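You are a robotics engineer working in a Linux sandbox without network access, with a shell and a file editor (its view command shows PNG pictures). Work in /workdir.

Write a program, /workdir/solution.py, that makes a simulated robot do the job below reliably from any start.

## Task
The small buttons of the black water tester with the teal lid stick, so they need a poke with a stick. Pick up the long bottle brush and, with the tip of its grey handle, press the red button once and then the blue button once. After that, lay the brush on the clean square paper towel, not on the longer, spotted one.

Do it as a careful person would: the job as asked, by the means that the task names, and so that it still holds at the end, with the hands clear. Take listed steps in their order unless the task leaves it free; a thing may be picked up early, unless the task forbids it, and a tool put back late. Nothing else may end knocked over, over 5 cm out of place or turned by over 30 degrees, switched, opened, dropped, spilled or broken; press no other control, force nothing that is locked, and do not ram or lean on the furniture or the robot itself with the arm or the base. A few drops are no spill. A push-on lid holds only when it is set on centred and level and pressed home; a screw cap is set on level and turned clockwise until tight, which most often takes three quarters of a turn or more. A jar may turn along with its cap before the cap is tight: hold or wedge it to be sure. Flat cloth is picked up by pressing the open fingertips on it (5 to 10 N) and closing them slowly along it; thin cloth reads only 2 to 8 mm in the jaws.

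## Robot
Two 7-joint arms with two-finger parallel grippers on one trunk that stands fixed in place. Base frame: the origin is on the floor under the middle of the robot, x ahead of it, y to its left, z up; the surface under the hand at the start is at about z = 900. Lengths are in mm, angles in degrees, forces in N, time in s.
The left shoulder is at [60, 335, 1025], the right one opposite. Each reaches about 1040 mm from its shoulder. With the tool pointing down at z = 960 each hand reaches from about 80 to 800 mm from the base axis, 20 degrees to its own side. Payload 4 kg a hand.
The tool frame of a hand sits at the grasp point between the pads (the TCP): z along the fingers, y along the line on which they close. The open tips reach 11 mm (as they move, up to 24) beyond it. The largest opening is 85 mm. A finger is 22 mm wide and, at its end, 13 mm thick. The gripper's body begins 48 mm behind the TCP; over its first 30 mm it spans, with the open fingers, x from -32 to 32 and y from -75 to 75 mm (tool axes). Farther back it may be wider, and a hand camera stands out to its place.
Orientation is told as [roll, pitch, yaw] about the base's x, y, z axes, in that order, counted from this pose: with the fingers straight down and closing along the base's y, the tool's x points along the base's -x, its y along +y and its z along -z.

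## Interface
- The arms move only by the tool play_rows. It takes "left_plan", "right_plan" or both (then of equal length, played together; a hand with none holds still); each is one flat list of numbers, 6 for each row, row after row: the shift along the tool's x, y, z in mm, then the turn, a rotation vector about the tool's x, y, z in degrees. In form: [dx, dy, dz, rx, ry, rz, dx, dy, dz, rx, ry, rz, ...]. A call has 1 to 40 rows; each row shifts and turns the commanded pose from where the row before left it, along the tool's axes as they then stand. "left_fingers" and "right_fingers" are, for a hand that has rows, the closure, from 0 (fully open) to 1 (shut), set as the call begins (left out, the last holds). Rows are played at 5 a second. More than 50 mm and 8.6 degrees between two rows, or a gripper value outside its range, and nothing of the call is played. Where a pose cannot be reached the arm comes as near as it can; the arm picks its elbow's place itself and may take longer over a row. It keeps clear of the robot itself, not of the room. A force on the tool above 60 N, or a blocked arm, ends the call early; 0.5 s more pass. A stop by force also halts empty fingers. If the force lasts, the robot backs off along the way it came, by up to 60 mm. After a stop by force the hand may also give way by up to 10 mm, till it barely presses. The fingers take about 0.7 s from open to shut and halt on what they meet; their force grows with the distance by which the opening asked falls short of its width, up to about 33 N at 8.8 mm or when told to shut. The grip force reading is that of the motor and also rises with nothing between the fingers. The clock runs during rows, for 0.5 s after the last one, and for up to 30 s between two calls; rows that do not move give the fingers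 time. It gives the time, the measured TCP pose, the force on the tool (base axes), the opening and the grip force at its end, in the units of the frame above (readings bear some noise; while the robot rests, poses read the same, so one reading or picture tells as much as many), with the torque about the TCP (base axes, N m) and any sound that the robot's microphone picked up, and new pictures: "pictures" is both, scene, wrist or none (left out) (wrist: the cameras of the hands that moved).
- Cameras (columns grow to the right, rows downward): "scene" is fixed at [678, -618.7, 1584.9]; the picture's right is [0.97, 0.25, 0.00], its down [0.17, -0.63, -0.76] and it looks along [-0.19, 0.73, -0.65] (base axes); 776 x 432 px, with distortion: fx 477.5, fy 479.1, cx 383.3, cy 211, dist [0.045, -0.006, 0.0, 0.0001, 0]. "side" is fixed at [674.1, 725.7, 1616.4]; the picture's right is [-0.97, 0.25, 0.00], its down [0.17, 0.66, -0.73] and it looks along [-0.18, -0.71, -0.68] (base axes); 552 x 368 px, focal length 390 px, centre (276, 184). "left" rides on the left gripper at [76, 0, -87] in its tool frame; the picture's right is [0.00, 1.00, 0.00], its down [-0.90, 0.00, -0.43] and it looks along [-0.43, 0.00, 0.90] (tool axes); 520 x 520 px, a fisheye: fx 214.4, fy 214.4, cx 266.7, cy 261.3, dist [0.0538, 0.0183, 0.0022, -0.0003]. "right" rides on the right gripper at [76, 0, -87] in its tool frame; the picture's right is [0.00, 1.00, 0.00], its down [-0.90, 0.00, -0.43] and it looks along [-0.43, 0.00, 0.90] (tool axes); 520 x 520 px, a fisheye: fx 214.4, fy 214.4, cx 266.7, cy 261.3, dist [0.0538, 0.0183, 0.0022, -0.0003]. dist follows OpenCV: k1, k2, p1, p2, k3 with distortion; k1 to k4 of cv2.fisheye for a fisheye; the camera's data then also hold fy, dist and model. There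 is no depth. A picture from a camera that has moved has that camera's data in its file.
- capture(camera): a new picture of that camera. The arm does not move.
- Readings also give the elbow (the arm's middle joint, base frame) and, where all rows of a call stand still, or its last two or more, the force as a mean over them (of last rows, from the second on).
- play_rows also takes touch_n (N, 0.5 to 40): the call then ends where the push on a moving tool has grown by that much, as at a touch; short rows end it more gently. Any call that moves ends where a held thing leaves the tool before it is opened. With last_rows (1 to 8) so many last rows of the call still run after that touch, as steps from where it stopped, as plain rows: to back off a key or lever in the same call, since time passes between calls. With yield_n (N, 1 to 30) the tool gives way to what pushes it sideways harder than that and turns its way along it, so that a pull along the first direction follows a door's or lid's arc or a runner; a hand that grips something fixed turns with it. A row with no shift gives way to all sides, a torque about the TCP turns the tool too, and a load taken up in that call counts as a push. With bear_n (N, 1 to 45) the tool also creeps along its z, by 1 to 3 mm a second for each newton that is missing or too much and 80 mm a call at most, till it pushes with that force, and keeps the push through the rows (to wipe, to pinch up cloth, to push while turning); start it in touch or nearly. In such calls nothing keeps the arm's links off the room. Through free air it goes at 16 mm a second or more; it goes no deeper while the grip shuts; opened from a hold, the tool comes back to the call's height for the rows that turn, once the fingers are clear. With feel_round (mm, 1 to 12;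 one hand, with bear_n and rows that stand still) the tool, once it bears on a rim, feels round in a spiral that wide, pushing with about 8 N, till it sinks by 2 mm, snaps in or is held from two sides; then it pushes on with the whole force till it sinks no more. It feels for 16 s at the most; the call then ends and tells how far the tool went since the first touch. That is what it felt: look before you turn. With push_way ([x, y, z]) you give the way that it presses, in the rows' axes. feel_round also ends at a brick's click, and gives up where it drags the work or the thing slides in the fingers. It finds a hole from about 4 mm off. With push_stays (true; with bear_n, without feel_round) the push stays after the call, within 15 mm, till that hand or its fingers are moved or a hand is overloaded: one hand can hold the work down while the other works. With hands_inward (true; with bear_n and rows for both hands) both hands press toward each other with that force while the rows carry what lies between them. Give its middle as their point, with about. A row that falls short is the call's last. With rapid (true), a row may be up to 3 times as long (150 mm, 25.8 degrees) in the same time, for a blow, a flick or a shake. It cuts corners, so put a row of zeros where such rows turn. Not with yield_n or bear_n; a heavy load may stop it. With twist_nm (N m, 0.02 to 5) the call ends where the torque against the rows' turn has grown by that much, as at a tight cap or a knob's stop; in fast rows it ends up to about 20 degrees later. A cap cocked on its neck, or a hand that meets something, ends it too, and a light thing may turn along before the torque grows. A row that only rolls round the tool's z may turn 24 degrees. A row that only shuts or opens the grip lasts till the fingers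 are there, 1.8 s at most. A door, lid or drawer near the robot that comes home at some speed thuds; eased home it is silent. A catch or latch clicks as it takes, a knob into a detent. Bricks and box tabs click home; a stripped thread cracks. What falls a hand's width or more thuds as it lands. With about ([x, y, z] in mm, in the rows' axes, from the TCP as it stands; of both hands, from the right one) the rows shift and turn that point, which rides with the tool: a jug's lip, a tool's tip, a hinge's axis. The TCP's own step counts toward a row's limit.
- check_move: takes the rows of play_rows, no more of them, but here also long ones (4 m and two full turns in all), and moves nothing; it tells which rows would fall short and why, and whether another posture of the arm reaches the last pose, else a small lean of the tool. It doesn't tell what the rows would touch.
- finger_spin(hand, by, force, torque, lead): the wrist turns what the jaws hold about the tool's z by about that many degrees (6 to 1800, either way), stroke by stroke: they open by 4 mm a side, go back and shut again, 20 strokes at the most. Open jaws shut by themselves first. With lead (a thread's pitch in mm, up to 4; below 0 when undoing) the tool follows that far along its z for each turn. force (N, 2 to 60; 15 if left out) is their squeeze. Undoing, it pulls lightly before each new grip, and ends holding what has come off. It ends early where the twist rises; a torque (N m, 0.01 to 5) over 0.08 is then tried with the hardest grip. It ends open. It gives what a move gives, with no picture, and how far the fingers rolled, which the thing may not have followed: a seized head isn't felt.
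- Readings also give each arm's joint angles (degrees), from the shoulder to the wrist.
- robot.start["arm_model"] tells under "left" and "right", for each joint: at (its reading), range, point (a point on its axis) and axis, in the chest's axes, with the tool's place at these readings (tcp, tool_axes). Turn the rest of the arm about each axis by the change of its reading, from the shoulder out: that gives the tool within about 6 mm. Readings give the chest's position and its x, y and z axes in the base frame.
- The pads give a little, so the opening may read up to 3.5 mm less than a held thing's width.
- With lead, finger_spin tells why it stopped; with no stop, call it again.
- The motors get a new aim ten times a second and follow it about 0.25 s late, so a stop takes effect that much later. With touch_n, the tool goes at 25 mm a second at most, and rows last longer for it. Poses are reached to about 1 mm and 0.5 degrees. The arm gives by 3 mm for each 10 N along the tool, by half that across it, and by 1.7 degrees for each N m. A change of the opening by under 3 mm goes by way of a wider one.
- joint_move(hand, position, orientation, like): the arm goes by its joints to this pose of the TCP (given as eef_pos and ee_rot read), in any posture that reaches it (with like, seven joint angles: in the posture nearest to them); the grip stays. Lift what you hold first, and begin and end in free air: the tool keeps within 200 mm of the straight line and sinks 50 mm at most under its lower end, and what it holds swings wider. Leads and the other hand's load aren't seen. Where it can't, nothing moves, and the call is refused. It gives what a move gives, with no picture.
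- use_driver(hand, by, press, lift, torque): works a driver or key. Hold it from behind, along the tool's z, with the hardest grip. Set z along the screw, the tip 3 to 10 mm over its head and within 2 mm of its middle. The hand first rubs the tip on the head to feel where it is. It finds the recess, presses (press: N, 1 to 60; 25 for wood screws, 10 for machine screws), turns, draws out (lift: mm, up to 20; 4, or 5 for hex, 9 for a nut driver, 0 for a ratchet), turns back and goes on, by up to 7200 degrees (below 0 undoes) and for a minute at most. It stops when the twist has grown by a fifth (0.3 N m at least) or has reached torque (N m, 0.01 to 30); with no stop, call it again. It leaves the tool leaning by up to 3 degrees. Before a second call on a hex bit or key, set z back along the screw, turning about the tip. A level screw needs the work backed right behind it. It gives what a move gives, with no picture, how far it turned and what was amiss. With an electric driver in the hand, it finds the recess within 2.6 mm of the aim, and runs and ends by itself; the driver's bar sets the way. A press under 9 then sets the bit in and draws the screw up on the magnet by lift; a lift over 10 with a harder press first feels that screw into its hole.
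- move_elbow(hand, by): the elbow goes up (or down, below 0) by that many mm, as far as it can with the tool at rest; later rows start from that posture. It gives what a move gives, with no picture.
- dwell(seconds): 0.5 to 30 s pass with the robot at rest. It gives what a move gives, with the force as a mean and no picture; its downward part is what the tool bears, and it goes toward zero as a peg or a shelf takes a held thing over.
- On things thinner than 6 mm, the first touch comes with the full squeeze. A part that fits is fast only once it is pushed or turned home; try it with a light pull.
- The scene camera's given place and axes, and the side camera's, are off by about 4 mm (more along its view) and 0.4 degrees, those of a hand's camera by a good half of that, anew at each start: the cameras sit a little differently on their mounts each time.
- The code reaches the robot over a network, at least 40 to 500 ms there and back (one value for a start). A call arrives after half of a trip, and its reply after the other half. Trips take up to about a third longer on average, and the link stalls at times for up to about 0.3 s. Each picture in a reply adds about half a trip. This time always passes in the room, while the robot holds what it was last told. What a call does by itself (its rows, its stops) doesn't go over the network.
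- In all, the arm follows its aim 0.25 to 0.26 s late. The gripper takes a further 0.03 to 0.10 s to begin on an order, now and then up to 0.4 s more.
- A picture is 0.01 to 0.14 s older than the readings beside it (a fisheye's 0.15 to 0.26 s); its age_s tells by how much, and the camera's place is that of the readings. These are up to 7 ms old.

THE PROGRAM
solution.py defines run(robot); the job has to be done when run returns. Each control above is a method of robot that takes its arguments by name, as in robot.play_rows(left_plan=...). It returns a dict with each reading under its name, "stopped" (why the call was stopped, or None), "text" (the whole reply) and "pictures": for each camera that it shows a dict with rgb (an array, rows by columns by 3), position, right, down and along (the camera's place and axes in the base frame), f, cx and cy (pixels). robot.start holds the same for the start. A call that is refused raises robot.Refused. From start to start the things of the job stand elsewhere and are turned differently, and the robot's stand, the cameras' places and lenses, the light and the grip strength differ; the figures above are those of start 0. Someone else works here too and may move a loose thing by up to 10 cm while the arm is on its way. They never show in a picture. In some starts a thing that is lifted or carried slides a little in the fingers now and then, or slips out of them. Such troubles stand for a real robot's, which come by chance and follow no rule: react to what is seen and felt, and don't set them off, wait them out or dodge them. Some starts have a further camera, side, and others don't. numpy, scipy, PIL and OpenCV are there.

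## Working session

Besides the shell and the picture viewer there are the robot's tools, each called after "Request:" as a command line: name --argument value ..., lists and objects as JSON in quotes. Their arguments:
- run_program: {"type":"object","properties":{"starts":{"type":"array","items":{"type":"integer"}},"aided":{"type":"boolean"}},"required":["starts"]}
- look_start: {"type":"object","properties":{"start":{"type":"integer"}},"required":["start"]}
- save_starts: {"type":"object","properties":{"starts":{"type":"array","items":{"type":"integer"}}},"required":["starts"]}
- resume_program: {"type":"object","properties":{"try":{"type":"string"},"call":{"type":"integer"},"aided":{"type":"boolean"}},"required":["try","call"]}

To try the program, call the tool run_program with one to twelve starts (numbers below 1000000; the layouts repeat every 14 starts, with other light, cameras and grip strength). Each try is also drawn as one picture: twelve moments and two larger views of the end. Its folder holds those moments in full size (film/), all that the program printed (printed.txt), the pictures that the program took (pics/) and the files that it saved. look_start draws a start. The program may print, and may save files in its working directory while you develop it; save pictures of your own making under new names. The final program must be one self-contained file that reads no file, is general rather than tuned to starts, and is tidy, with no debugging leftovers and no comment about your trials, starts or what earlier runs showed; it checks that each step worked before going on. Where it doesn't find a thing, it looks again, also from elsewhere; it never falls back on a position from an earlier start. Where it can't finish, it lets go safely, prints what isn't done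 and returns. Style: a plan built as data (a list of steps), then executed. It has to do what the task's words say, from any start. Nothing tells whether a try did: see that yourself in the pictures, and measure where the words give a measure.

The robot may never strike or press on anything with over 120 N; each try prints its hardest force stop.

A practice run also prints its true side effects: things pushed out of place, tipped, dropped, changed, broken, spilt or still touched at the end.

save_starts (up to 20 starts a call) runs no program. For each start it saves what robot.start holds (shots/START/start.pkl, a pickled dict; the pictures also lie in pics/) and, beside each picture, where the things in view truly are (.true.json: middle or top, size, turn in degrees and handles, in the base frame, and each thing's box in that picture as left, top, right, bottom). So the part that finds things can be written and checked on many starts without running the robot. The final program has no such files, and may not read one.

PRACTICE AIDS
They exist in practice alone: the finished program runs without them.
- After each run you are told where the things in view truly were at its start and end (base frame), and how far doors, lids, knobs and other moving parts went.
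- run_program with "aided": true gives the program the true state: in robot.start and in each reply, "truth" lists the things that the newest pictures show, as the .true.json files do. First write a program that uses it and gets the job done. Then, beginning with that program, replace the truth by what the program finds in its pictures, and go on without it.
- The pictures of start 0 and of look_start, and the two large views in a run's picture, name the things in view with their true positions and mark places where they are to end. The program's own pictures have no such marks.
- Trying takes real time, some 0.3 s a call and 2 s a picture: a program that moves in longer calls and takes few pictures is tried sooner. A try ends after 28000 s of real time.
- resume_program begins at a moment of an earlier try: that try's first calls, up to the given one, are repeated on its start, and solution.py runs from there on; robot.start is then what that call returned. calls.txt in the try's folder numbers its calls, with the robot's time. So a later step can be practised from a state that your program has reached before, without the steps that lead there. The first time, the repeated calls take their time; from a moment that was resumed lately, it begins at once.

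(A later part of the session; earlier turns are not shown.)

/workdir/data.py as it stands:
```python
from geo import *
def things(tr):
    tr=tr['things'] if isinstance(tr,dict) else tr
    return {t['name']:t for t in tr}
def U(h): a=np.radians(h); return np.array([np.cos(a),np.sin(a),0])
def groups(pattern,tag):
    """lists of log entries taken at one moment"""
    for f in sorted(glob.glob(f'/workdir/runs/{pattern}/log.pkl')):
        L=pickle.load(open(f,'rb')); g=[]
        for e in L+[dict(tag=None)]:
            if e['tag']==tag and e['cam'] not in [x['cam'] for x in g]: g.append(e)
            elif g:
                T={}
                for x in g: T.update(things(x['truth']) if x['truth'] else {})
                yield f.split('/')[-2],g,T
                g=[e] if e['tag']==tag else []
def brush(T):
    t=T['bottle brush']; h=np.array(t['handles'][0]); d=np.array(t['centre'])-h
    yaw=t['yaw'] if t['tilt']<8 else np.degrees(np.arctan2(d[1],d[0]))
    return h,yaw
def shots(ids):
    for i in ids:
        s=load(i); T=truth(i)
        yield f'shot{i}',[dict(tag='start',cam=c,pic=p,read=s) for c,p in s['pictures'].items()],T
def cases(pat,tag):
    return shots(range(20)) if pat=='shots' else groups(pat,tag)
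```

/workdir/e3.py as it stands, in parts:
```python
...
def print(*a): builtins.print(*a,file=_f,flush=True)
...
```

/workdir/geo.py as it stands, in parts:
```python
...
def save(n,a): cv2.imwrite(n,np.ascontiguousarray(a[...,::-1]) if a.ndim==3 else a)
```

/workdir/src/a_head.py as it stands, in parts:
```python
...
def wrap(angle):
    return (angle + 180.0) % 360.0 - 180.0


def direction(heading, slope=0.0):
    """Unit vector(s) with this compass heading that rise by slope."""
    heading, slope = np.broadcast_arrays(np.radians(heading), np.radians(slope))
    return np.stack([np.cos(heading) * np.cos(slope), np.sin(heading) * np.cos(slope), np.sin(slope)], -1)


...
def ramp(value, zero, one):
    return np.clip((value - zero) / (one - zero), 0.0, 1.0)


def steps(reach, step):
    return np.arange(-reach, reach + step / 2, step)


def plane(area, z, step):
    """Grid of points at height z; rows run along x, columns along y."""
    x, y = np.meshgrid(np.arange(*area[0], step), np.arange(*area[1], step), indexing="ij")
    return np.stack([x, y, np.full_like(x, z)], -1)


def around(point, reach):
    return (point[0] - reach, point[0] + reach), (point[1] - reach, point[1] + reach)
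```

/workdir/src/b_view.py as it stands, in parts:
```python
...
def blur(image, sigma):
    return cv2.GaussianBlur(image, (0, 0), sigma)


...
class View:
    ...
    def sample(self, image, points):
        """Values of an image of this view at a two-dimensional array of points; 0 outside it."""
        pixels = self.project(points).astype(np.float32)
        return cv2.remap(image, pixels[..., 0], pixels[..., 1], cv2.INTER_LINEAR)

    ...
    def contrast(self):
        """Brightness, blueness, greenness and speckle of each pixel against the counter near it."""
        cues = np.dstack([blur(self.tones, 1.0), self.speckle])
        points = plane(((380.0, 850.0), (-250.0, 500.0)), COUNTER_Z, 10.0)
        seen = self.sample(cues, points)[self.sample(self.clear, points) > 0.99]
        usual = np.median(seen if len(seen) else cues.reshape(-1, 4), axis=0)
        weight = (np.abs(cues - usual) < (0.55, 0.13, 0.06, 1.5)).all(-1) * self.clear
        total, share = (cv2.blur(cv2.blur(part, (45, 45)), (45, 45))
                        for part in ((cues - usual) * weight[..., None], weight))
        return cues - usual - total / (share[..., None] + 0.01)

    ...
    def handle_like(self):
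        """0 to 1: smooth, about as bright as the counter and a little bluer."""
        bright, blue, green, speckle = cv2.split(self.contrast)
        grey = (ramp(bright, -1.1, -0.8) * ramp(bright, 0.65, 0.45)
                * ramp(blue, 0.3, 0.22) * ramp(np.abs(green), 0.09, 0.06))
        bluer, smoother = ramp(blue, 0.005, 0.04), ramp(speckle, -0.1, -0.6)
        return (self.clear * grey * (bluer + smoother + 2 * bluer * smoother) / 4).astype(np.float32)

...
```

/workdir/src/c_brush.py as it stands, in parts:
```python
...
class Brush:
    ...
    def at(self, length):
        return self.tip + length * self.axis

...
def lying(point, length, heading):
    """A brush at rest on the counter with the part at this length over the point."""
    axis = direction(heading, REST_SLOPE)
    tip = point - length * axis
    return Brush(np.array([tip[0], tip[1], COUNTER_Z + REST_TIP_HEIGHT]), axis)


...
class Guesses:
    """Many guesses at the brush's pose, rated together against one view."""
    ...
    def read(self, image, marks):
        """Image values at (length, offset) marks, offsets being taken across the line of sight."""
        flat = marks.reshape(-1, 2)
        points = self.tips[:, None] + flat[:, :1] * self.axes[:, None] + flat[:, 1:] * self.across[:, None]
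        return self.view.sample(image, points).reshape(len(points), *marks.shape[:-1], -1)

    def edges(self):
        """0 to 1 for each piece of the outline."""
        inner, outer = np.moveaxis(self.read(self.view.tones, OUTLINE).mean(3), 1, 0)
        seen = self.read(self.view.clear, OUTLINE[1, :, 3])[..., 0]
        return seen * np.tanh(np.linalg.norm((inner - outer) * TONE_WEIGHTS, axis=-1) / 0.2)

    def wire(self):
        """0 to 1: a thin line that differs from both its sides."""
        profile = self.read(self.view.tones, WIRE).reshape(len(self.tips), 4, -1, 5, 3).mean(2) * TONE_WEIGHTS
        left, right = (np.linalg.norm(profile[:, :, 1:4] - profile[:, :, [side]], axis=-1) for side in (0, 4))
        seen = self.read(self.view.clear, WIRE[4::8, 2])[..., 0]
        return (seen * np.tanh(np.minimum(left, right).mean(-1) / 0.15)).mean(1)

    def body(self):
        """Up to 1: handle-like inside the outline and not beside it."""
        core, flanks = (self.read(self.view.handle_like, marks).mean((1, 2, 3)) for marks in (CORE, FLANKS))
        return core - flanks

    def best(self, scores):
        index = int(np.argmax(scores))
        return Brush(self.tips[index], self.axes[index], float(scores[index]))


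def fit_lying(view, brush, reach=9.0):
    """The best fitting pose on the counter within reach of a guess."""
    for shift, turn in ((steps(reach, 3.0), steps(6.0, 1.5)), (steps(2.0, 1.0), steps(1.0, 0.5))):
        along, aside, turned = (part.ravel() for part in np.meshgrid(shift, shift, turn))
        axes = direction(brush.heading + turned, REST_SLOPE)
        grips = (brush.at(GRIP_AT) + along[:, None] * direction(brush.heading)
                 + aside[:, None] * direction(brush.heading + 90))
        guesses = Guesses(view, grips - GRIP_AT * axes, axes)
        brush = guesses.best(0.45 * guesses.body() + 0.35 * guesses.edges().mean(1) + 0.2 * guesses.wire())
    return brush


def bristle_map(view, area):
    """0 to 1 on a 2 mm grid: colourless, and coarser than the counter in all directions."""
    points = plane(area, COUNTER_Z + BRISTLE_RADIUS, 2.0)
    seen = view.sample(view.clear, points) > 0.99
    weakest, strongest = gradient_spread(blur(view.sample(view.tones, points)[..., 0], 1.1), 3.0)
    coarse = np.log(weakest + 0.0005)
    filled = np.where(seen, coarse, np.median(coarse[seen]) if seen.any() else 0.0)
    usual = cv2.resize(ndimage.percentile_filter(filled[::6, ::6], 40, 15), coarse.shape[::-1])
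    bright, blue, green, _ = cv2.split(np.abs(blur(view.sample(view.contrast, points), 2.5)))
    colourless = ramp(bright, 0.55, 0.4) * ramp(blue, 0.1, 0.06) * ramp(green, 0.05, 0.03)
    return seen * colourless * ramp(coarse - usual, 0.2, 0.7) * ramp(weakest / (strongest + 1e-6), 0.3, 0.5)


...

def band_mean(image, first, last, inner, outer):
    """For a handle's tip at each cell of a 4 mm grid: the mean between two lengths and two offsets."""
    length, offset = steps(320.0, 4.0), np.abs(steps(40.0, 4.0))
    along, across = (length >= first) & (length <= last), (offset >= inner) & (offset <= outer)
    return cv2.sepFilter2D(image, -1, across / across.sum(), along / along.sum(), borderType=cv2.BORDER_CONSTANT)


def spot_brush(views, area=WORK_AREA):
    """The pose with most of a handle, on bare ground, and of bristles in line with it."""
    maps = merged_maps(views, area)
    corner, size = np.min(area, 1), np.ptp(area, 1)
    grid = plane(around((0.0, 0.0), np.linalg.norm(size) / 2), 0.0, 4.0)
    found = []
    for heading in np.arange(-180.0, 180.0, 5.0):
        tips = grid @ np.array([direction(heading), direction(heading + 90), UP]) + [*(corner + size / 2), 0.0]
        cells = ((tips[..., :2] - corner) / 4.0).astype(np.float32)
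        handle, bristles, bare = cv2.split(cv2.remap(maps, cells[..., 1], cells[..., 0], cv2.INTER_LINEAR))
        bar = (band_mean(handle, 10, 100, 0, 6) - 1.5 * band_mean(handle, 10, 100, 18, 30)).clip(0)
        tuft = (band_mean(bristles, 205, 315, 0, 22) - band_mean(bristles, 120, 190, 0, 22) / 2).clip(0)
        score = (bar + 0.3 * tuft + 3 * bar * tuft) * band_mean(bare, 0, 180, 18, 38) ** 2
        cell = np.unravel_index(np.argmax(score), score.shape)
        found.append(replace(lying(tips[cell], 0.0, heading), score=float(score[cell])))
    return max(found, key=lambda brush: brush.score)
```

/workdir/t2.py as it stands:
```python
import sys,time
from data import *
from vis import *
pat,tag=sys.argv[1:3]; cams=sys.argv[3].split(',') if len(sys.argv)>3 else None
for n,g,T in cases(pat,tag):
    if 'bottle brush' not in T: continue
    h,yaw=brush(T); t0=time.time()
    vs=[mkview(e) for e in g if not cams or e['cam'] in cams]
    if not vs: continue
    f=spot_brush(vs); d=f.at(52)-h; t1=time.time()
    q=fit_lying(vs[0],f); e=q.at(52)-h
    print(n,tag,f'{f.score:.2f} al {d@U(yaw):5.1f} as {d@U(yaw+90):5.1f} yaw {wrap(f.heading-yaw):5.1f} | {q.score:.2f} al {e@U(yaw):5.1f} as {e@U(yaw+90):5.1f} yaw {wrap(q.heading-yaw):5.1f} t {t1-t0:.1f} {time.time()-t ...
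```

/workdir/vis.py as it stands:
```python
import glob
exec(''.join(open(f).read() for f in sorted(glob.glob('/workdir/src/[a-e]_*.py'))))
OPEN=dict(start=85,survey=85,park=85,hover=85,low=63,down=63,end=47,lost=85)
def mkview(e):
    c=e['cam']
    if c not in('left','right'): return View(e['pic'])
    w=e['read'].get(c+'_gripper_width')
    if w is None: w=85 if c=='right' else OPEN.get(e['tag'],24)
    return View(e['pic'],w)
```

```bash
cd /workdir && cat > t5.py <<'EOF'
import sys
from data import *
from vis import *
rows={}
for pat,tag in (('shots','start'),('00[34]_*','survey'),('00[34]_*','hover'),('00[34]_*','low'),('00[34]_*','towel')):
  for n,g,T in cases(pat,tag):
    for e in g:
        v=mkview(e); cues=np.dstack([v.tones,v.speckle])
        def med(P):
            P=P.reshape(1,-1,3); k=v.sample(v.clear,P)[0]>.99
            return np.median(v.sample(cues,P)[0][k],0) if k.mean()>.6 else np.full(4,np.nan)
        base=np.median(v.sample(cues,plane(((380,850),(-250,500)),900,10.))[v.sample(v.clear,plane(((380,850),(-250,500)),900,10.))>.99],0)
        if 'spare paper towel' in T:
            c=np.array(T['spare paper towel']['centre']); t=med(plane(around(c,90),900,10.)); r=med(plane(((c[0]-90,c[0]+90),(c[1]-160,c[1]-125)),900,6.))
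            rows.setdefault((tag,e['cam'],'towel-near'),[]).append(t-r); rows.setdefault((tag,e['cam'],'towel-base'),[]).append(t-base)
        if 'bottle brush' in T and tag!='towel':
            h,yaw=brush(T); P=np.array([h+U(yaw)*s+U(yaw+90)*o+[0,0,3] for s in range(-30,40,5) for o in(-4,0,4)])
            Q=np.array([h+U(yaw)*s+U(yaw+90)*o for s in range(-30,40,5) for o in(-35,-25,25,35)])
            rows.setdefault((tag,e['cam'],'handle-near'),[]).append(med(P)-med(Q)); rows.setdefault((tag,e['cam'],'handle-base'),[]).append(med(P)-base)
np.set_printoptions(precision=2,suppress=True,linewidth=200)
for k in sorted(rows,key=lambda k:k[::-1]):
    a=np.array(rows[k]); a=a[~np.isnan(a[:,0])]
    if len(a): print(k,len(a),' '.join(str(np.percentile(a[:,i],[0,15,50,85,100])) for i in(0,1,3)))
EOF
python t5.py
```

```text
('hover', 'left', 'handle-base') 23 [-0.26 -0.21 -0.16 -0.02  0.04] [0.03 0.04 0.05 0.08 0.09] [-1.61 -1.58 -1.26 -1.1  -0.99]
('low', 'left', 'handle-base') 21 [-0.3  -0.26 -0.21 -0.07  0.03] [0.02 0.04 0.05 0.08 0.1 ] [-1.7  -1.65 -1.32 -1.18 -1.01]
('start', 'left', 'handle-base') 16 [-0.25 -0.22 -0.11 -0.01  0.15] [0.04 0.05 0.06 0.08 0.1 ] [-0.81 -0.77 -0.56 -0.28 -0.23]
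('survey', 'left', 'handle-base') 14 [-0.2  -0.19 -0.13 -0.04  0.02] [0.03 0.04 0.05 0.07 0.07] [-1.26 -1.12 -0.84 -0.76 -0.66]
('start', 'right', 'handle-base') 11 [-0.23 -0.18 -0.12 -0.01  0.02] [0.04 0.05 0.06 0.07 0.08] [-1.16 -0.97 -0.77 -0.59 -0.46]
('survey', 'right', 'handle-base') 17 [-0.34 -0.21 -0.12 -0.04  0.02] [0.04 0.04 0.05 0.06 0.07] [-1.11 -1.04 -0.94 -0.82 -0.6 ]
('start', 'scene', 'handle-base') 20 [-0.34 -0.25 -0.15 -0.05  0.13] [-0.    0.03  0.05  0.07  0.09] [-1.34 -1.27 -1.01 -0.87 -0.12]
('survey', 'scene', 'handle-base') 17 [-0.25 -0.22 -0.13 -0.04  0.09] [-0.    0.01  0.05  0.06  0.07] [-1.38 -1.28 -1.   -0.57 -0.09]
('start', 'side', 'handle-base') 20 [-0.39 -0.31 -0.16 -0.03  0.12] [0.03 0.03 0.04 0.06 0.08] [-1.43 -1.19 -1.04 -0.67 -0.11]
('survey', 'side', 'handle-base') 17 [-0.38 -0.31 -0.17 -0.05  0.12] [0.02 0.04 0.05 0.06 0.08] [-1.42 -1.21 -1.03 -0.59 -0.47]
('hover', 'left', 'handle-near') 23 [-0.17 -0.13 -0.06 -0.01  0.07] [0.04 0.04 0.05 0.07 0.09] [-1.88 -1.77 -1.51 -1.22 -1.16]
('low', 'left', 'handle-near') 21 [-0.18 -0.14 -0.1  -0.01  0.06] [0.03 0.04 0.06 0.07 0.1 ] [-2.   -1.79 -1.65 -1.37 -1.05]
('start', 'left', 'handle-near') 16 [-0.16 -0.1  -0.04  0.03  0.21] [0.04 0.05 0.06 0.08 0.11] [-1.23 -1.1  -0.71 -0.3  -0.03]
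('survey', 'left', 'handle-near') 14 [-0.14 -0.14 -0.05  0.02  0.04] [0.03 0.04 0.06 0.07 0.08] [-1.39 -1.31 -1.03 -0.8  -0.55]
('start', 'right', 'handle-near') 11 [-0.09 -0.08 -0.04  0.06  0.08] [0.05 0.06 0.07 0.08 0.09] [-1.65 -1.13 -0.99 -0.85 -0.78]
('survey', 'right', 'handle-near') 17 [-0.26 -0.15 -0.06  0.    0.04] [0.04 0.04 0.05 0.06 0.08] [-1.59 -1.34 -1.05 -0.91 -0.69]
('start', 'scene', 'handle-near') 20 [-0.29 -0.24 -0.08  0.06  0.18] [-0.    0.03  0.05  0.07  0.08] [-1.63 -1.36 -1.16 -0.76  0.04]
('survey', 'scene', 'handle-near') 17 [-0.31 -0.16 -0.03  0.12  0.18] [-0.    0.01  0.05  0.06  0.08] [-1.73 -1.44 -1.04 -0.34  0.05]
('start', 'side', 'handle-near') 20 [-0.38 -0.27 -0.07  0.01  0.05] [0.02 0.03 0.05 0.06 0.07] [-1.77 -1.41 -1.19 -0.49 -0.16]
('survey', 'side', 'handle-near') 17 [-0.41 -0.3  -0.08  0.02  0.04] [0.02 0.04 0.04 0.06 0.07] [-1.77 -1.43 -1.08 -0.51 -0.46]
('hover', 'left', 'towel-base') 10 [0.32 0.38 0.46 0.55 0.58] [-0.06  0.02  0.06  0.09  0.16] [-2.71 -2.63 -2.15 -1.97 -1.96]
('low', 'left', 'towel-base') 5 [0.33 0.36 0.43 0.52 0.54] [0.02 0.04 0.06 0.07 0.09] [-2.64 -2.37 -2.09 -1.9  -1.89]
('start', 'left', 'towel-base') 18 [0.34 0.37 0.41 0.46 0.48] [-0.04  0.05  0.07  0.1   0.15] [-2.54 -2.3  -2.01 -1.77 -1.67]
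('survey', 'left', 'towel-base') 17 [0.38 0.43 0.48 0.5  0.52] [-0.01  0.03  0.07  0.1   0.17] [-2.71 -2.48 -2.21 -2.05 -1.86]
('towel', 'left', 'towel-base') 13 [0.39 0.41 0.43 0.44 0.46] [0.   0.02 0.04 0.06 0.13] [-2.75 -2.61 -2.19 -2.06 -2.  ]
('start', 'right', 'towel-base') 19 [0.27 0.39 0.41 0.45 0.52] [-0.02  0.03  0.08  0.11  0.14] [-2.68 -2.44 -2.21 -2.01 -1.71]
('survey', 'right', 'towel-base') 15 [0.29 0.37 0.41 0.47 0.5 ] [-0.    0.03  0.07  0.11  0.14] [-2.65 -2.51 -2.32 -2.   -1.77]
('towel', 'right', 'towel-base') 13 [0.33 0.39 0.45 0.49 0.49] [-0.02  0.03  0.04  0.11  0.14] [-2.42 -2.29 -2.02 -1.68 -1.55]
('start', 'scene', 'towel-base') 20 [0.36 0.4  0.45 0.52 0.58] [0.   0.03 0.04 0.07 0.08] [-2.88 -2.7  -2.59 -2.4  -2.15]
('survey', 'scene', 'towel-base') 17 [0.37 0.4  0.46 0.52 0.6 ] [0.   0.02 0.04 0.06 0.08] [-2.86 -2.76 -2.66 -2.5  -2.33]
('towel', 'scene', 'towel-base') 13 [0.35 0.36 0.45 0.48 0.56] [0.   0.02 0.03 0.04 0.08] [-2.8  -2.61 -2.5  -2.36 -2.33]
('start', 'side', 'towel-base') 20 [0.35 0.39 0.47 0.53 0.54] [-0.    0.02  0.05  0.07  0.11] [-3.22 -2.94 -2.73 -2.6  -2.37]
('survey', 'side', 'towel-base') 17 [0.35 0.42 0.48 0.52 0.54] [-0.    0.02  0.04  0.07  0.11] [-3.05 -2.98 -2.77 -2.55 -2.38]
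('towel', 'side', 'towel-base') 13 [0.34 0.36 0.44 0.48 0.5 ] [-0.01  0.02  0.03  0.04  0.05] [-2.88 -2.72 -2.59 -2.32 -0.59]
('hover', 'left', 'towel-near') 10 [0.27 0.33 0.42 0.44 0.46] [-0.07  0.02  0.06  0.09  0.16] [-2.9  -2.74 -2.4  -1.98 -1.84]
('low', 'left', 'towel-near') 4 [0.39 0.41 0.44 0.47 0.49] [0.02 0.04 0.06 0.08 0.1 ] [-2.94 -2.73 -2.42 -2.31 -2.25]
('start', 'left', 'towel-near') 17 [0.35 0.39 0.41 0.48 0.51] [-0.04  0.05  0.08  0.11  0.15] [-2.93 -2.48 -2.25 -2.   -1.89]
('survey', 'left', 'towel-near') 17 [0.34 0.36 0.42 0.48 0.52] [-0.01  0.03  0.07  0.1   0.17] [-3.08 -2.71 -2.48 -2.34 -2.13]
('towel', 'left', 'towel-near') 13 [0.36 0.4  0.44 0.47 0.5 ] [-0.    0.02  0.04  0.06  0.13] [-2.92 -2.77 -2.47 -2.31 -2.25]
('start', 'right', 'towel-near') 15 [0.36 0.37 0.4  0.49 0.53] [-0.02  0.02  0.07  0.1   0.14] [-2.76 -2.56 -2.34 -2.19 -1.76]
('survey', 'right', 'towel-near') 15 [0.29 0.32 0.38 0.49 0.51] [-0.01  0.04  0.06  0.11  0.13] [-3.1  -2.62 -2.44 -1.96 -1.42]
('towel', 'right', 'towel-near') 13 [0.35 0.4  0.48 0.5  0.52] [-0.03  0.02  0.05  0.11  0.13] [-2.51 -2.35 -2.14 -1.67 -1.49]
('start', 'scene', 'towel-near') 20 [0.29 0.4  0.47 0.51 0.57] [0.   0.03 0.04 0.06 0.09] [-3.1  -2.87 -2.6  -2.46 -2.24]
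('survey', 'scene', 'towel-near') 17 [0.28 0.35 0.47 0.51 0.52] [0.   0.04 0.05 0.06 0.08] [-3.1  -2.89 -2.66 -2.48 -2.45]
('towel', 'scene', 'towel-near') 13 [0.32 0.35 0.47 0.52 0.57] [0.   0.02 0.03 0.04 0.07] [-3.04 -2.88 -2.65 -2.39 -2.3 ]
('start', 'side', 'towel-near') 20 [0.28 0.39 0.47 0.5  0.56] [-0.01  0.02  0.05  0.07  0.11] [-3.26 -2.98 -2.74 -2.49 -2.17]
('survey', 'side', 'towel-near') 17 [0.27 0.37 0.47 0.5  0.53] [-0.01  0.02  0.04  0.07  0.11] [-3.23 -3.   -2.71 -2.41 -2.23]
('towel', 'side', 'towel-near') 13 [0.28 0.39 0.45 0.49 0.57] [-0.01  0.01  0.03  0.04  0.05] [-3.15 -2.96 -2.63 -2.25 -0.36]
```

```bash
cd /workdir && python - <<'EOF'
s=open('src/b_view.py').read()
s=s.replace("(0.55, 0.13, 0.06, 1.5)","(0.35, 0.1, 0.05, 0.8)").replace("ramp(bright, -1.1, -0.8) * ramp(bright, 0.65, 0.45)","ramp(bright, -0.9, -0.65) * ramp(bright, 0.36, 0.24)")
s=s.replace("ramp(speckle, -0.1, -0.6)","ramp(speckle, -0.15, -0.7)")
open('src/b_view.py','w').write(s)
s=open('src/c_brush.py').read()
a=s.index('def band_mean'); b=s.index('def spot_brush')
s=s[:a]+'''def band_mean(image, first, last, inner, outer):
    """For a handle's tip at each cell of a 4 mm grid: the mean between two lengths and two offsets."""
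    offset = np.abs(steps(40.0, 4.0))[None]
    across = (offset >= inner) & (offset <= outer)
    bands = cv2.blur(cv2.filter2D(image, -1, across / across.sum()), (1, (last - first) // 4))
    return np.roll(bands, -((first + last) // 8), axis=0)


'''+s[b:]
open('src/c_brush.py','w').write(s)
EOF
sed -i "s/print(n,tag,f'{f.score/print(n[4:],tag,f'{f.score/" t2.py
( (for t in hover low; do python t2.py '00[34]_*' $t; done) > a.txt &  (for t in lost end; do python t2.py '00[34]_*' $t; done; python t2.py '004_*' end left;python t2.py '004_*' survey) > b.txt; wait); cat a.txt b.txt
```

```text
start0 hover 1.64 al  -6.2 as   4.7 yaw  -4.0 | 0.80 al  -0.4 as   1.6 yaw  -1.5 t 1.4 0.0
start0 hover 1.54 al   0.5 as   3.1 yaw  -3.0 | 0.79 al  -3.6 as   0.9 yaw  -1.5 t 1.1 0.0
start1 hover 2.55 al  -7.0 as   3.1 yaw   0.0 | 0.81 al  -1.0 as   1.2 yaw  -0.5 t 1.1 0.0
start2 hover 1.57 al  -3.4 as   6.5 yaw  -3.0 | 0.71 al  -8.7 as   1.4 yaw  -1.5 t 1.0 0.0
start3 hover 0.62 al 230.7 as -207.1 yaw  79.0 | 0.33 al 231.0 as -217.0 yaw  72.5 t 1.1 0.0
start4 hover 2.05 al  -1.1 as   4.3 yaw  -5.0 | 0.84 al  -1.4 as   0.5 yaw  -2.0 t 0.9 0.0
start4 hover 1.99 al  -3.7 as   2.3 yaw  -1.0 | 0.83 al   0.3 as   1.5 yaw  -2.0 t 1.0 0.0
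start5 hover 3.10 al   7.8 as  -2.1 yaw  -3.0 | 0.80 al  -3.2 as  -2.2 yaw  -0.5 t 1.2 0.0
start10 hover 2.15 al   0.7 as  -0.4 yaw  -1.0 | 0.83 al  -4.3 as   1.4 yaw   0.0 t 1.2 0.1
start10 hover 2.02 al  -6.4 as   1.3 yaw  -1.0 | 0.81 al  -3.4 as   2.4 yaw  -1.5 t 1.4 0.0
start11 hover 1.97 al   1.4 as  -2.3 yaw   2.0 | 0.85 al   5.3 as   1.6 yaw  -1.0 t 1.0 0.0
start12 hover 2.04 al  -0.9 as  -2.2 yaw  -3.0 | 0.82 al   0.2 as  -0.6 yaw  -1.5 t 0.9 0.0
start12 hover 1.64 al  -6.9 as   0.9 yaw   0.0 | 0.81 al   0.1 as   0.4 yaw  -2.0 t 0.9 0.0
start13 hover 2.02 al   1.3 as  -1.5 yaw   3.0 | 0.81 al  -0.7 as  -0.7 yaw  -0.5 t 1.1 0.0
start13 hover 2.00 al  -0.3 as   2.8 yaw  -1.0 | 0.82 al  -1.3 as  -0.5 yaw   0.0 t 1.1 0.0
start3 hover 1.98 al  -4.5 as  -2.2 yaw  -1.0 | 0.81 al  -1.5 as  -2.3 yaw  -1.0 t 1.2 0.0
start4 hover 1.97 al  -1.1 as   4.3 yaw  -5.0 | 0.84 al  -1.4 as   0.5 yaw  -2.0 t 1.1 0.0
start5 hover 1.18 al   9.4 as   6.0 yaw   2.0 | 0.75 al  -1.5 as   2.6 yaw  -1.5 t 1.1 0.0
start7 hover 2.23 al  -7.8 as   8.2 yaw  -3.0 | 0.82 al  -2.0 as   4.3 yaw  -1.0 t 1.0 0.0
start7 hover 2.07 al -15.4 as   6.9 yaw  -4.0 | 0.77 al  -4.5 as   4.6 yaw  -1.5 t 1.0 0.0
start8 hover 1.53 al   4.2 as   0.5 yaw  -1.0 | 0.88 al  -1.8 as  -0.4 yaw  -1.0 t 1.0 0.0
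start8 hover 1.92 al   4.8 as  -3.1 yaw  -1.3 | 0.90 al  -2.0 as   1.7 yaw  -3.8 t 1.0 0.0
start9 hover 1.84 al  -4.6 as   1.8 yaw  -2.0 | 0.80 al  -0.7 as   0.7 yaw  -2.5 t 1.0 0.0
start9 hover 1.95 al  -2.4 as   2.0 yaw  -3.0 | 0.82 al  -0.5 as   0.6 yaw  -2.0 t 1.1 0.1
start0 low 1.77 al   0.7 as   7.1 yaw  -3.0 | 0.81 al  -2.6 as   2.0 yaw  -2.0 t 1.2 0.0
start0 low 0.71 al   4.5 as   2.9 yaw  -3.0 | 0.76 al  -4.6 as   1.1 yaw  -2.0 t 1.2 0.0
start1 low 1.24 al -27.0 as   3.1 yaw   0.0 | 0.67 al -16.0 as   1.2 yaw  -0.5 t 1.2 0.0
start2 low 0.94 al  52.1 as -178.0 yaw 117.0 | 0.51 al  49.4 as -187.3 yaw 111.0 t 1.1 0.0
start3 low 0.74 al 230.7 as -207.1 yaw  79.0 | 0.35 al 232.1 as -216.6 yaw  72.0 t 0.9 0.0
start4 low 0.48 al  27.9 as   3.1 yaw  -6.0 | 0.55 al  18.6 as   0.7 yaw  -4.5 t 1.0 0.0
start4 low 0.84 al   8.3 as   2.1 yaw  -1.0 | 0.81 al  -1.7 as   0.3 yaw  -1.0 t 1.1 0.0
start5 low 2.76 al   3.8 as  -1.9 yaw  -3.0 | 0.90 al  -2.2 as  -1.0 yaw  -1.5 t 1.0 0.0
start10 low 0.75 al   2.4 as  -0.0 yaw 174.0 | 0.58 al   6.7 as   2.5 yaw 178.5 t 1.0 0.0
start10 low 0.85 al   1.6 as   1.2 yaw  -1.0 | 0.83 al  -4.4 as   2.3 yaw  -1.0 t 1.0 0.0
start11 low 0.88 al   6.2 as  -1.7 yaw -178.0 | 0.66 al  13.1 as   1.4 yaw 177.0 t 1.0 0.0
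start12 low 0.41 al  45.1 as   0.9 yaw   0.0 | 0.54 al  35.1 as   6.2 yaw  -1.0 t 0.9 0.0
start12 low 0.93 al   3.1 as  -0.1 yaw 170.0 | 0.67 al   7.2 as   0.5 yaw 176.0 t 1.2 0.0
start13 low 0.91 al  11.7 as  -1.4 yaw  -1.0 | 0.83 al   0.7 as  -0.4 yaw  -0.5 t 1.0 0.0
start13 low 0.90 al   7.7 as  -1.4 yaw  -1.0 | 0.83 al  -0.3 as  -0.4 yaw   0.0 t 1.1 0.0
start3 low 0.94 al -22.1 as  -3.8 yaw   4.0 | 0.74 al -11.5 as  -0.9 yaw  -1.0 t 1.1 0.1
start4 low 0.80 al   1.8 as   4.6 yaw   0.0 | 0.80 al  -3.1 as  -0.1 yaw  -1.5 t 1.3 0.1
start5 low 0.48 al  32.2 as   4.6 yaw  -3.0 | 0.57 al  23.0 as   1.6 yaw  -1.0 t 1.3 0.0
start7 low 0.77 al -98.9 as 360.6 yaw -59.0 | 0.49 al -99.2 as 361.6 yaw -56.5 t 1.4 0.1
start7 low 0.90 al   6.8 as   2.6 yaw -179.0 | 0.62 al  13.5 as   2.8 yaw 174.0 t 1.3 0.1
start8 low 0.68 al  16.2 as   0.2 yaw  -1.0 | 0.81 al   5.2 as  -0.4 yaw  -1.5 t 1.1 0.0
start8 low 0.81 al   7.6 as  -1.8 yaw   3.7 | 0.88 al  -3.3 as   1.6 yaw  -3.3 t 1.1 0.0
start9 low 0.76 al  11.9 as  -5.0 yaw   2.0 | 0.80 al   1.8 as  -1.4 yaw  -1.5 t 1.1 0.0
start9 low 0.83 al   2.4 as   2.2 yaw 177.0 | 0.63 al  13.3 as  -0.6 yaw 176.5 t 1.3 0.0
start3 lost 1.69 al   7.5 as  -2.4 yaw  -1.0 | 0.76 al   0.6 as   4.5 yaw  -0.5 t 1.9 0.0
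start4 lost 1.66 al   5.5 as   0.4 yaw   0.8 | 0.39 al  11.9 as -11.4 yaw   7.8 t 1.6 0.0
start5 lost 1.70 al   8.0 as   1.9 yaw  -3.0 | 0.64 al  -3.2 as  -2.2 yaw  -0.5 t 1.8 0.0
start8 lost 2.46 al   4.8 as  -3.1 yaw  -1.3 | 0.90 al   0.9 as   0.3 yaw  -2.8 t 1.3 0.0
start0 end 1.20 al   3.0 as  -6.8 yaw  -2.0 | 0.60 al  -0.7 as   0.8 yaw   0.0 t 1.6 0.0
start1 end 1.92 al   6.4 as  -5.2 yaw  -3.0 | 0.71 al   1.7 as   0.5 yaw  -0.5 t 1.6 0.0
start2 end 1.60 al   3.8 as  -4.4 yaw  -3.0 | 0.63 al  -2.0 as   0.2 yaw  -0.5 t 1.4 0.0
start10 end 1.58 al   2.2 as  -0.6 yaw  -2.0 | 0.66 al  -0.7 as   3.0 yaw   0.0 t 1.3 0.0
start11 end 0.82 al  -3.3 as  -6.4 yaw  -2.0 | 0.47 al   1.8 as  -4.0 yaw  -0.5 t 1.5 0.0
start12 end 0.90 al  -0.8 as  -4.9 yaw  -2.0 | 0.53 al   2.3 as  -0.9 yaw  -2.5 t 1.5 0.0
start13 end 1.73 al   5.7 as  -3.4 yaw   2.0 | 0.64 al   2.6 as  -0.1 yaw   0.5 t 1.5 0.0
start3 end 1.79 al   5.8 as  -0.8 yaw  -2.0 | 0.71 al  -0.2 as  -1.0 yaw  -0.5 t 1.8 0.0
start4 end 1.12 al   5.8 as   3.3 yaw  -2.0 | 0.63 al   0.7 as   0.2 yaw  -1.0 t 1.4 0.0
start5 end 1.71 al   4.0 as  -4.9 yaw  -3.0 | 0.68 al  -0.7 as  -0.2 yaw  -0.5 t 1.5 0.0
start7 end 2.03 al   6.9 as  -1.9 yaw  -2.0 | 0.74 al   3.0 as   1.8 yaw   0.0 t 1.5 0.0
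start8 end 1.42 al  -0.7 as  -5.4 yaw  -2.1 | 0.63 al  -1.6 as  -0.3 yaw  -2.1 t 1.4 0.0
start9 end 1.35 al  -1.2 as  -2.0 yaw   3.6 | 0.65 al   0.7 as   0.1 yaw   3.6 t 1.6 0.0
start10 end 1.89 al   6.2 as  -0.7 yaw  -2.0 | 0.66 al  -0.7 as   3.0 yaw   0.0 t 1.2 0.1
start11 end 0.64 al 178.6 as  44.2 yaw -172.0 | 0.32 al 169.7 as  36.6 yaw -165.0 t 1.2 0.0
start12 end 0.85 al  46.1 as  31.1 yaw  -7.0 | 0.31 al  36.4 as  24.9 yaw -13.5 t 0.9 0.0
start13 end 1.45 al   9.7 as  -3.3 yaw   2.0 | 0.64 al   2.6 as  -0.2 yaw   0.5 t 1.0 0.0
start3 end 1.55 al   5.6 as  -4.8 yaw  -2.0 | 0.71 al  -0.3 as  -1.0 yaw  -0.5 t 1.0 0.0
start4 end 0.97 al  -2.2 as   3.6 yaw  -2.0 | 0.63 al   0.7 as   0.2 yaw  -1.0 t 1.1 0.0
start5 end 1.96 al   8.0 as  -5.1 yaw  -3.0 | 0.67 al  -0.7 as  -0.3 yaw  -0.5 t 1.1 0.1
start7 end 2.22 al  10.9 as  -2.0 yaw  -2.0 | 0.74 al   3.0 as   1.8 yaw   0.0 t 1.2 0.0
start8 end 1.60 al   3.3 as  -5.5 yaw  -2.1 | 0.63 al  -1.6 as  -0.3 yaw  -2.1 t 1.2 0.0
start9 end 1.32 al   4.8 as   0.5 yaw  -1.4 | 0.65 al  -0.2 as   0.4 yaw   3.6 t 1.2 0.0
start10 survey 2.63 al   4.7 as  -0.5 yaw  -1.0 | 0.40 al   0.7 as  -0.5 yaw  -0.5 t 1.9 0.0
start11 survey 2.38 al   1.3 as   1.7 yaw   2.0 | 0.76 al  -1.7 as   3.4 yaw  -1.0 t 1.9 0.1
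start12 survey 2.70 al   3.3 as   1.6 yaw  -3.0 | 0.64 al   6.0 as  -4.9 yaw  -1.5 t 1.7 0.0
start13 survey 2.44 al   7.4 as  -1.6 yaw  -2.0 | 0.64 al  -2.5 as   2.1 yaw   0.5 t 1.9 0.0
start3 survey 2.95 al  -0.5 as  -2.3 yaw  -1.0 | 0.82 al   0.6 as   1.7 yaw  -1.0 t 2.1 0.0
start4 survey 1.84 al   6.5 as  -0.4 yaw  -5.0 | 0.57 al  -0.5 as  -0.6 yaw  -1.5 t 1.9 0.1
start5 survey 1.89 al   8.0 as   1.9 yaw  -3.0 | 0.66 al  -2.8 as   5.5 yaw  -3.0 t 1.8 0.0
start7 survey 2.94 al   3.8 as   0.9 yaw   2.0 | 0.75 al  -0.1 as  -1.3 yaw  -1.5 t 1.9 0.0
start8 survey 2.65 al  12.2 as   0.3 yaw  -1.0 | 0.79 al   1.1 as  -1.3 yaw  -1.5 t 1.8 0.0
start8 survey 2.67 al   4.9 as   0.9 yaw  -1.3 | 0.87 al   0.9 as  -1.6 yaw  -2.8 t 1.7 0.0
start9 survey 2.70 al   3.3 as   1.5 yaw  -2.0 | 0.63 al  -3.8 as  -2.4 yaw  -1.5 t 1.7 0.0
```

```bash
cd /workdir && python - <<'EOF'
s=open('src/c_brush.py').read()
a=s.index('def fit_lying'); b=s.index('def bristle_map')
s=s[:a]+'''def fit_lying(view, brush):
    """The best fitting pose on the counter near a guess."""
    for grid in ((steps(40.0, 4.0), steps(15.0, 3.0), steps(8.0, 2.0)),
                 (steps(3.0, 1.0), steps(2.0, 1.0), steps(1.5, 0.5))):
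        along, aside, turned = (part.ravel() for part in np.meshgrid(*grid))
        axes = direction(brush.heading + turned, REST_SLOPE)
        grips = (brush.at(GRIP_AT) + along[:, None] * direction(brush.heading)
                 + aside[:, None] * direction(brush.heading + 90))
        guesses = Guesses(view, grips - GRIP_AT * axes, axes)
        brush = guesses.best(0.45 * guesses.body() + 0.35 * guesses.edges().mean(1) + 0.2 * guesses.wire())
    return brush


'''+s[b:]
open('src/c_brush.py','w').write(s)
EOF
cat > t6.py <<'EOF'
import sys,time
from data import *
from vis import *
rng=np.random.default_rng(0)
for tag in sys.argv[1:]:
  for n,g,T in cases('00[234]_*',tag):
    g=[e for e in g if e['cam']=='left']
    if not g or 'bottle brush' not in T: continue
    h,yaw=brush(T); v=mkview(g[0]); b=lying(h,52,yaw)
    cam=v.position-h
    q=fit_lying(v,b); e=q.at(52)-h; G=Guesses(v,q.tip[None],q.axis[None])
    bad=[]
    for k in range(25):
        a=rng.uniform(0,360) if k>7 else yaw+180*(k%2)+rng.normal()*4; d=rng.uniform(25,100); p=lying(h+U(a)*d,52,yaw+rng.normal()*4); f=fit_lying(v,p); m=f.at(67)-p.at(67)
        if abs(m@U(yaw))<16 and abs(m@U(yaw+90))<7: bad.append(f.score)
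    print(n[4:],tag,f'cam {cam@U(yaw):4.0f} {cam@U(yaw+90):4.0f} {cam[2]:4.0f} | {q.score:.2f} b {G.body()[0]:.2f} e {G.edges().mean():.2f} w {G.wire()[0]:.2f} al {e@U(yaw):5.1f} as {e@U(yaw+90):5.1f} yaw {wrap(q.heading-yaw):5.1f} | false {max(bad+[0]):.2f}')
EOF
(python t6.py hover down > a.txt & python t6.py low > b.txt; wait); cat a.txt b.txt
```

```text
start6 hover cam  111    0  287 | 0.83 b 0.78 e 0.90 w 0.83 al  -4.0 as  -0.7 yaw  -1.0 | false 0.00
start0 hover cam  152   -1  201 | 0.80 b 0.85 e 0.68 w 0.90 al  -1.1 as   1.4 yaw  -1.5 | false 0.17
start0 hover cam  196    0  166 | 0.79 b 0.89 e 0.71 w 0.70 al  -3.0 as   1.5 yaw  -2.0 | false 0.00
start1 hover cam  121   -1  220 | 0.82 b 0.98 e 0.62 w 0.80 al  -1.0 as   1.1 yaw  -0.5 | false 0.00
start2 hover cam  198   -1  166 | 0.71 b 0.78 e 0.64 w 0.68 al  -8.0 as   0.3 yaw  -1.0 | false 0.18
start3 hover cam  227  -92  280 | 0.36 b 0.18 e 0.29 w 0.90 al   4.0 as  -0.9 yaw  -0.5 | false 0.39
start4 hover cam  121   -0  218 | 0.84 b 0.92 e 0.71 w 0.89 al  -2.0 as   0.6 yaw  -2.0 | false 0.19
start4 hover cam  122   -1  220 | 0.83 b 0.89 e 0.72 w 0.90 al   0.0 as   1.5 yaw  -2.0 | false 0.15
start5 hover cam   95  179  346 | 0.81 b 0.87 e 0.75 w 0.79 al  -4.0 as  -1.7 yaw  -1.0 | false 0.00
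start10 hover cam  151   -2  202 | 0.83 b 0.88 e 0.72 w 0.92 al  -4.0 as   2.1 yaw  -0.5 | false 0.16
start10 hover cam  150    1  202 | 0.81 b 0.91 e 0.71 w 0.75 al  -4.0 as   2.4 yaw  -1.5 | false 0.00
start11 hover cam  153    1  203 | 0.84 b 0.90 e 0.75 w 0.84 al   5.0 as   2.2 yaw  -1.0 | false 0.27
start12 hover cam  130   13  221 | 0.82 b 0.96 e 0.62 w 0.85 al  -0.0 as  -0.6 yaw  -1.5 | false 0.00
start12 hover cam  149   -0  202 | 0.81 b 0.94 e 0.62 w 0.85 al   0.0 as   0.5 yaw  -2.0 | false 0.00
start13 hover cam  151    1  203 | 0.81 b 0.96 e 0.65 w 0.77 al  -1.0 as  -0.9 yaw  -0.5 | false 0.00
start13 hover cam  151    1  203 | 0.82 b 0.97 e 0.69 w 0.73 al  -1.0 as   0.1 yaw  -0.5 | false 0.00
start3 hover cam  152   -0  202 | 0.81 b 0.86 e 0.75 w 0.82 al   4.0 as  -1.7 yaw  -1.0 | false 0.17
start4 hover cam  152   -1  203 | 0.84 b 0.89 e 0.75 w 0.87 al  -2.0 as   0.6 yaw  -2.0 | false 0.21
start5 hover cam  151   -0  203 | 0.79 b 0.78 e 0.72 w 0.91 al  -2.1 as   1.1 yaw  -0.5 | false 0.18
start7 hover cam  152    1  202 | 0.83 b 0.97 e 0.66 w 0.80 al   3.0 as   4.3 yaw  -1.0 | false 0.19
start7 hover cam  151    1  203 | 0.80 b 0.90 e 0.61 w 0.90 al   3.0 as   4.4 yaw  -1.5 | false 0.15
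start8 hover cam  152   -0  202 | 0.89 b 0.95 e 0.76 w 0.97 al  -1.0 as   0.4 yaw  -1.5 | false 0.15
start8 hover cam  151    1  202 | 0.90 b 0.96 e 0.78 w 0.98 al  -3.0 as   0.8 yaw  -3.5 | false 0.19
start9 hover cam  150   -0  202 | 0.80 b 0.84 e 0.71 w 0.87 al   0.0 as   0.7 yaw  -2.5 | false 0.17
start9 hover cam  151   -0  202 | 0.82 b 0.91 e 0.73 w 0.81 al  -1.0 as   0.6 yaw  -2.0 | false 0.31
start6 down cam  110    1   83 | 0.93 b 0.92 e 0.90 w 0.98 al  -6.0 as  -0.7 yaw  -1.5 | false 0.00
start0 down cam  132   -1   52 | 0.74 b 0.68 e 0.75 w 0.84 al  -1.0 as   0.4 yaw  -1.5 | false 0.00
start1 down cam  104   -0   89 | 0.78 b 0.81 e 0.68 w 0.88 al   3.0 as  -1.1 yaw   0.5 | false 0.17
start2 down cam  132   -1   51 | 0.56 b 0.25 e 0.74 w 0.93 al -12.0 as   0.3 yaw  -1.0 | false 0.15
start3 down cam  151  -36  162 | 0.68 b 0.69 e 0.55 w 0.90 al   0.0 as  -0.9 yaw  -0.5 | false 0.00
start4 down cam  105    1   90 | 0.81 b 0.77 e 0.76 w 0.98 al   3.0 as   0.3 yaw  -1.0 | false 0.00
start5 down cam   38   92  268 | 0.89 b 0.91 e 0.84 w 0.93 al  -1.0 as  -0.6 yaw  -1.5 | false 0.00
start10 down cam  114   -1   77 | 0.74 b 0.81 e 0.57 w 0.86 al  -5.0 as   0.1 yaw  -0.5 | false 0.16
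start11 down cam  116    1   77 | 0.76 b 0.79 e 0.63 w 0.93 al  -3.0 as   1.1 yaw  -0.5 | false 0.21
start12 down cam  117    1   79 | 0.69 b 0.57 e 0.71 w 0.92 al -12.0 as   0.5 yaw  -2.0 | false 0.19
start13 down cam  114   -2   77 | 0.78 b 0.84 e 0.68 w 0.85 al   0.0 as   0.0 yaw   0.0 | false 0.21
start3 down cam  115   -1   76 | 0.80 b 0.86 e 0.66 w 0.91 al   4.0 as   0.5 yaw  -2.0 | false 0.16
start4 down cam  116    0   77 | 0.76 b 0.75 e 0.66 w 0.95 al  -3.0 as   0.5 yaw  -2.0 | false 0.19
start5 down cam  116   -0   76 | 0.61 b 0.34 e 0.76 w 0.96 al  -4.0 as   1.1 yaw  -0.5 | false 0.15
start7 down cam  117    0   76 | 0.72 b 0.73 e 0.61 w 0.91 al   3.0 as   2.0 yaw   0.0 | false 0.19
start8 down cam  116    1   76 | 0.73 b 0.67 e 0.68 w 0.95 al  -4.0 as  -0.9 yaw  -0.5 | false 0.45
start8 down cam  116    0   77 | 0.80 b 0.80 e 0.71 w 0.97 al  -7.0 as   1.0 yaw  -3.0 | false 0.00
start9 down cam  116   -0   78 | 0.83 b 0.86 e 0.74 w 0.92 al  -2.0 as   0.3 yaw  -1.5 | false 0.00
start6 low cam  129   -1  162 | 0.91 b 0.91 e 0.89 w 0.94 al  -4.0 as  -0.7 yaw  -1.0 | false 0.00
start0 low cam  218   28  139 | 0.80 b 0.88 e 0.70 w 0.78 al  -3.0 as   1.4 yaw  -1.5 | false 0.00
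start0 low cam  165    1  108 | 0.76 b 0.78 e 0.72 w 0.76 al  -5.0 as   0.6 yaw  -2.0 | false 0.40
start1 low cam  114   -1  154 | 0.80 b 0.95 e 0.64 w 0.76 al   2.0 as   0.4 yaw  -1.5 | false 0.00
start2 low cam  165    1  108 | 0.72 b 0.76 e 0.63 w 0.78 al  -9.0 as   1.3 yaw  -1.0 | false 0.18
start3 low cam  215  -84  266 | 0.38 b 0.24 e 0.27 w 0.88 al   5.0 as   0.4 yaw  -1.5 | false 0.38
start4 low cam  110  -76  156 | 0.58 b 0.53 e 0.59 w 0.66 al   4.0 as   0.3 yaw  -1.0 | false 0.17
start4 low cam  112    0  154 | 0.80 b 0.83 e 0.75 w 0.84 al  -2.0 as   0.3 yaw  -1.0 | false 0.00
start5 low cam   38   91  269 | 0.89 b 0.93 e 0.83 w 0.92 al  -2.0 as  -0.6 yaw  -1.5 | false 0.00
start10 low cam   56   15  132 | 0.71 b 0.74 e 0.84 w 0.43 al  -4.0 as   2.5 yaw  -2.0 | false 0.15
start10 low cam  130    2  131 | 0.83 b 0.89 e 0.76 w 0.84 al  -4.0 as   2.3 yaw  -1.0 | false 0.00
start11 low cam  129   -2  131 | 0.84 b 0.91 e 0.73 w 0.89 al   3.0 as   2.3 yaw  -1.0 | false 0.23
start12 low cam  133  -94  135 | 0.54 b 0.56 e 0.37 w 0.77 al  35.0 as   6.2 yaw  -1.0 | false 0.21
start12 low cam  132    0  131 | 0.86 b 0.93 e 0.72 w 0.91 al  -1.0 as   0.6 yaw  -2.0 | false 0.17
start13 low cam  102  -46  130 | 0.83 b 0.97 e 0.66 w 0.80 al   0.0 as  -0.9 yaw  -0.5 | false 0.00
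start13 low cam  131   -1  132 | 0.83 b 0.96 e 0.71 w 0.77 al  -1.0 as   0.0 yaw   0.0 | false 0.00
start3 low cam  131   -1  131 | 0.84 b 0.94 e 0.66 w 0.94 al   0.9 as  -1.8 yaw  -1.0 | false 0.00
start4 low cam  130    0  129 | 0.79 b 0.77 e 0.80 w 0.85 al  -3.0 as  -0.5 yaw  -1.5 | false 0.21
start5 low cam  130   -0  131 | 0.69 b 0.60 e 0.68 w 0.93 al  -2.1 as   1.1 yaw  -0.5 | false 0.46
start7 low cam  138  -72  128 | 0.56 b 0.52 e 0.47 w 0.84 al  30.0 as   1.7 yaw   1.0 | false 0.16
start7 low cam  128    0  132 | 0.76 b 0.88 e 0.59 w 0.81 al   3.0 as   3.4 yaw  -1.5 | false 0.19
start8 low cam  131   -0  130 | 0.89 b 0.93 e 0.82 w 0.94 al  -4.0 as   0.4 yaw  -1.5 | false 0.00
start8 low cam  131   -1  131 | 0.88 b 0.92 e 0.79 w 0.95 al  -2.9 as   1.7 yaw  -3.0 | false 0.18
start9 low cam  100  -61  132 | 0.80 b 0.83 e 0.72 w 0.85 al   2.0 as  -1.5 yaw  -1.5 | false 0.18
start9 low cam  130   -1  131 | 0.84 b 0.88 e 0.78 w 0.86 al  -2.0 as   0.5 yaw  -1.5 | false 0.38
```

```bash
cd /workdir && cat > mont.py <<'EOF'
import sys
from data import *
pat,tag,cam=sys.argv[1:4]; k=int(sys.argv[4]) if len(sys.argv)>4 else 0
ims=[];seen={}
for n,g,T in groups(pat,tag):
    seen[n]=seen.get(n,-1)+1
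    if k>=0 and seen[n]!=k: continue
    for e in g:
        if e['cam']==cam:
            a=cv2.resize(e['pic']['rgb'],(520,520)).copy(); cv2.putText(a,n,(3,18),0,.6,(255,255,0),1); ims.append(a)
ims=ims[:int(sys.argv[5]) if len(sys.argv)>5 else 9]
while len(ims)%3: ims.append(ims[0]*0)
save('z.png',np.vstack([np.hstack(ims[j:j+3]) for j in range(0,len(ims),3)]))
EOF
python mont.py '004_*' over right 0 6
```

```text
(no output)
```

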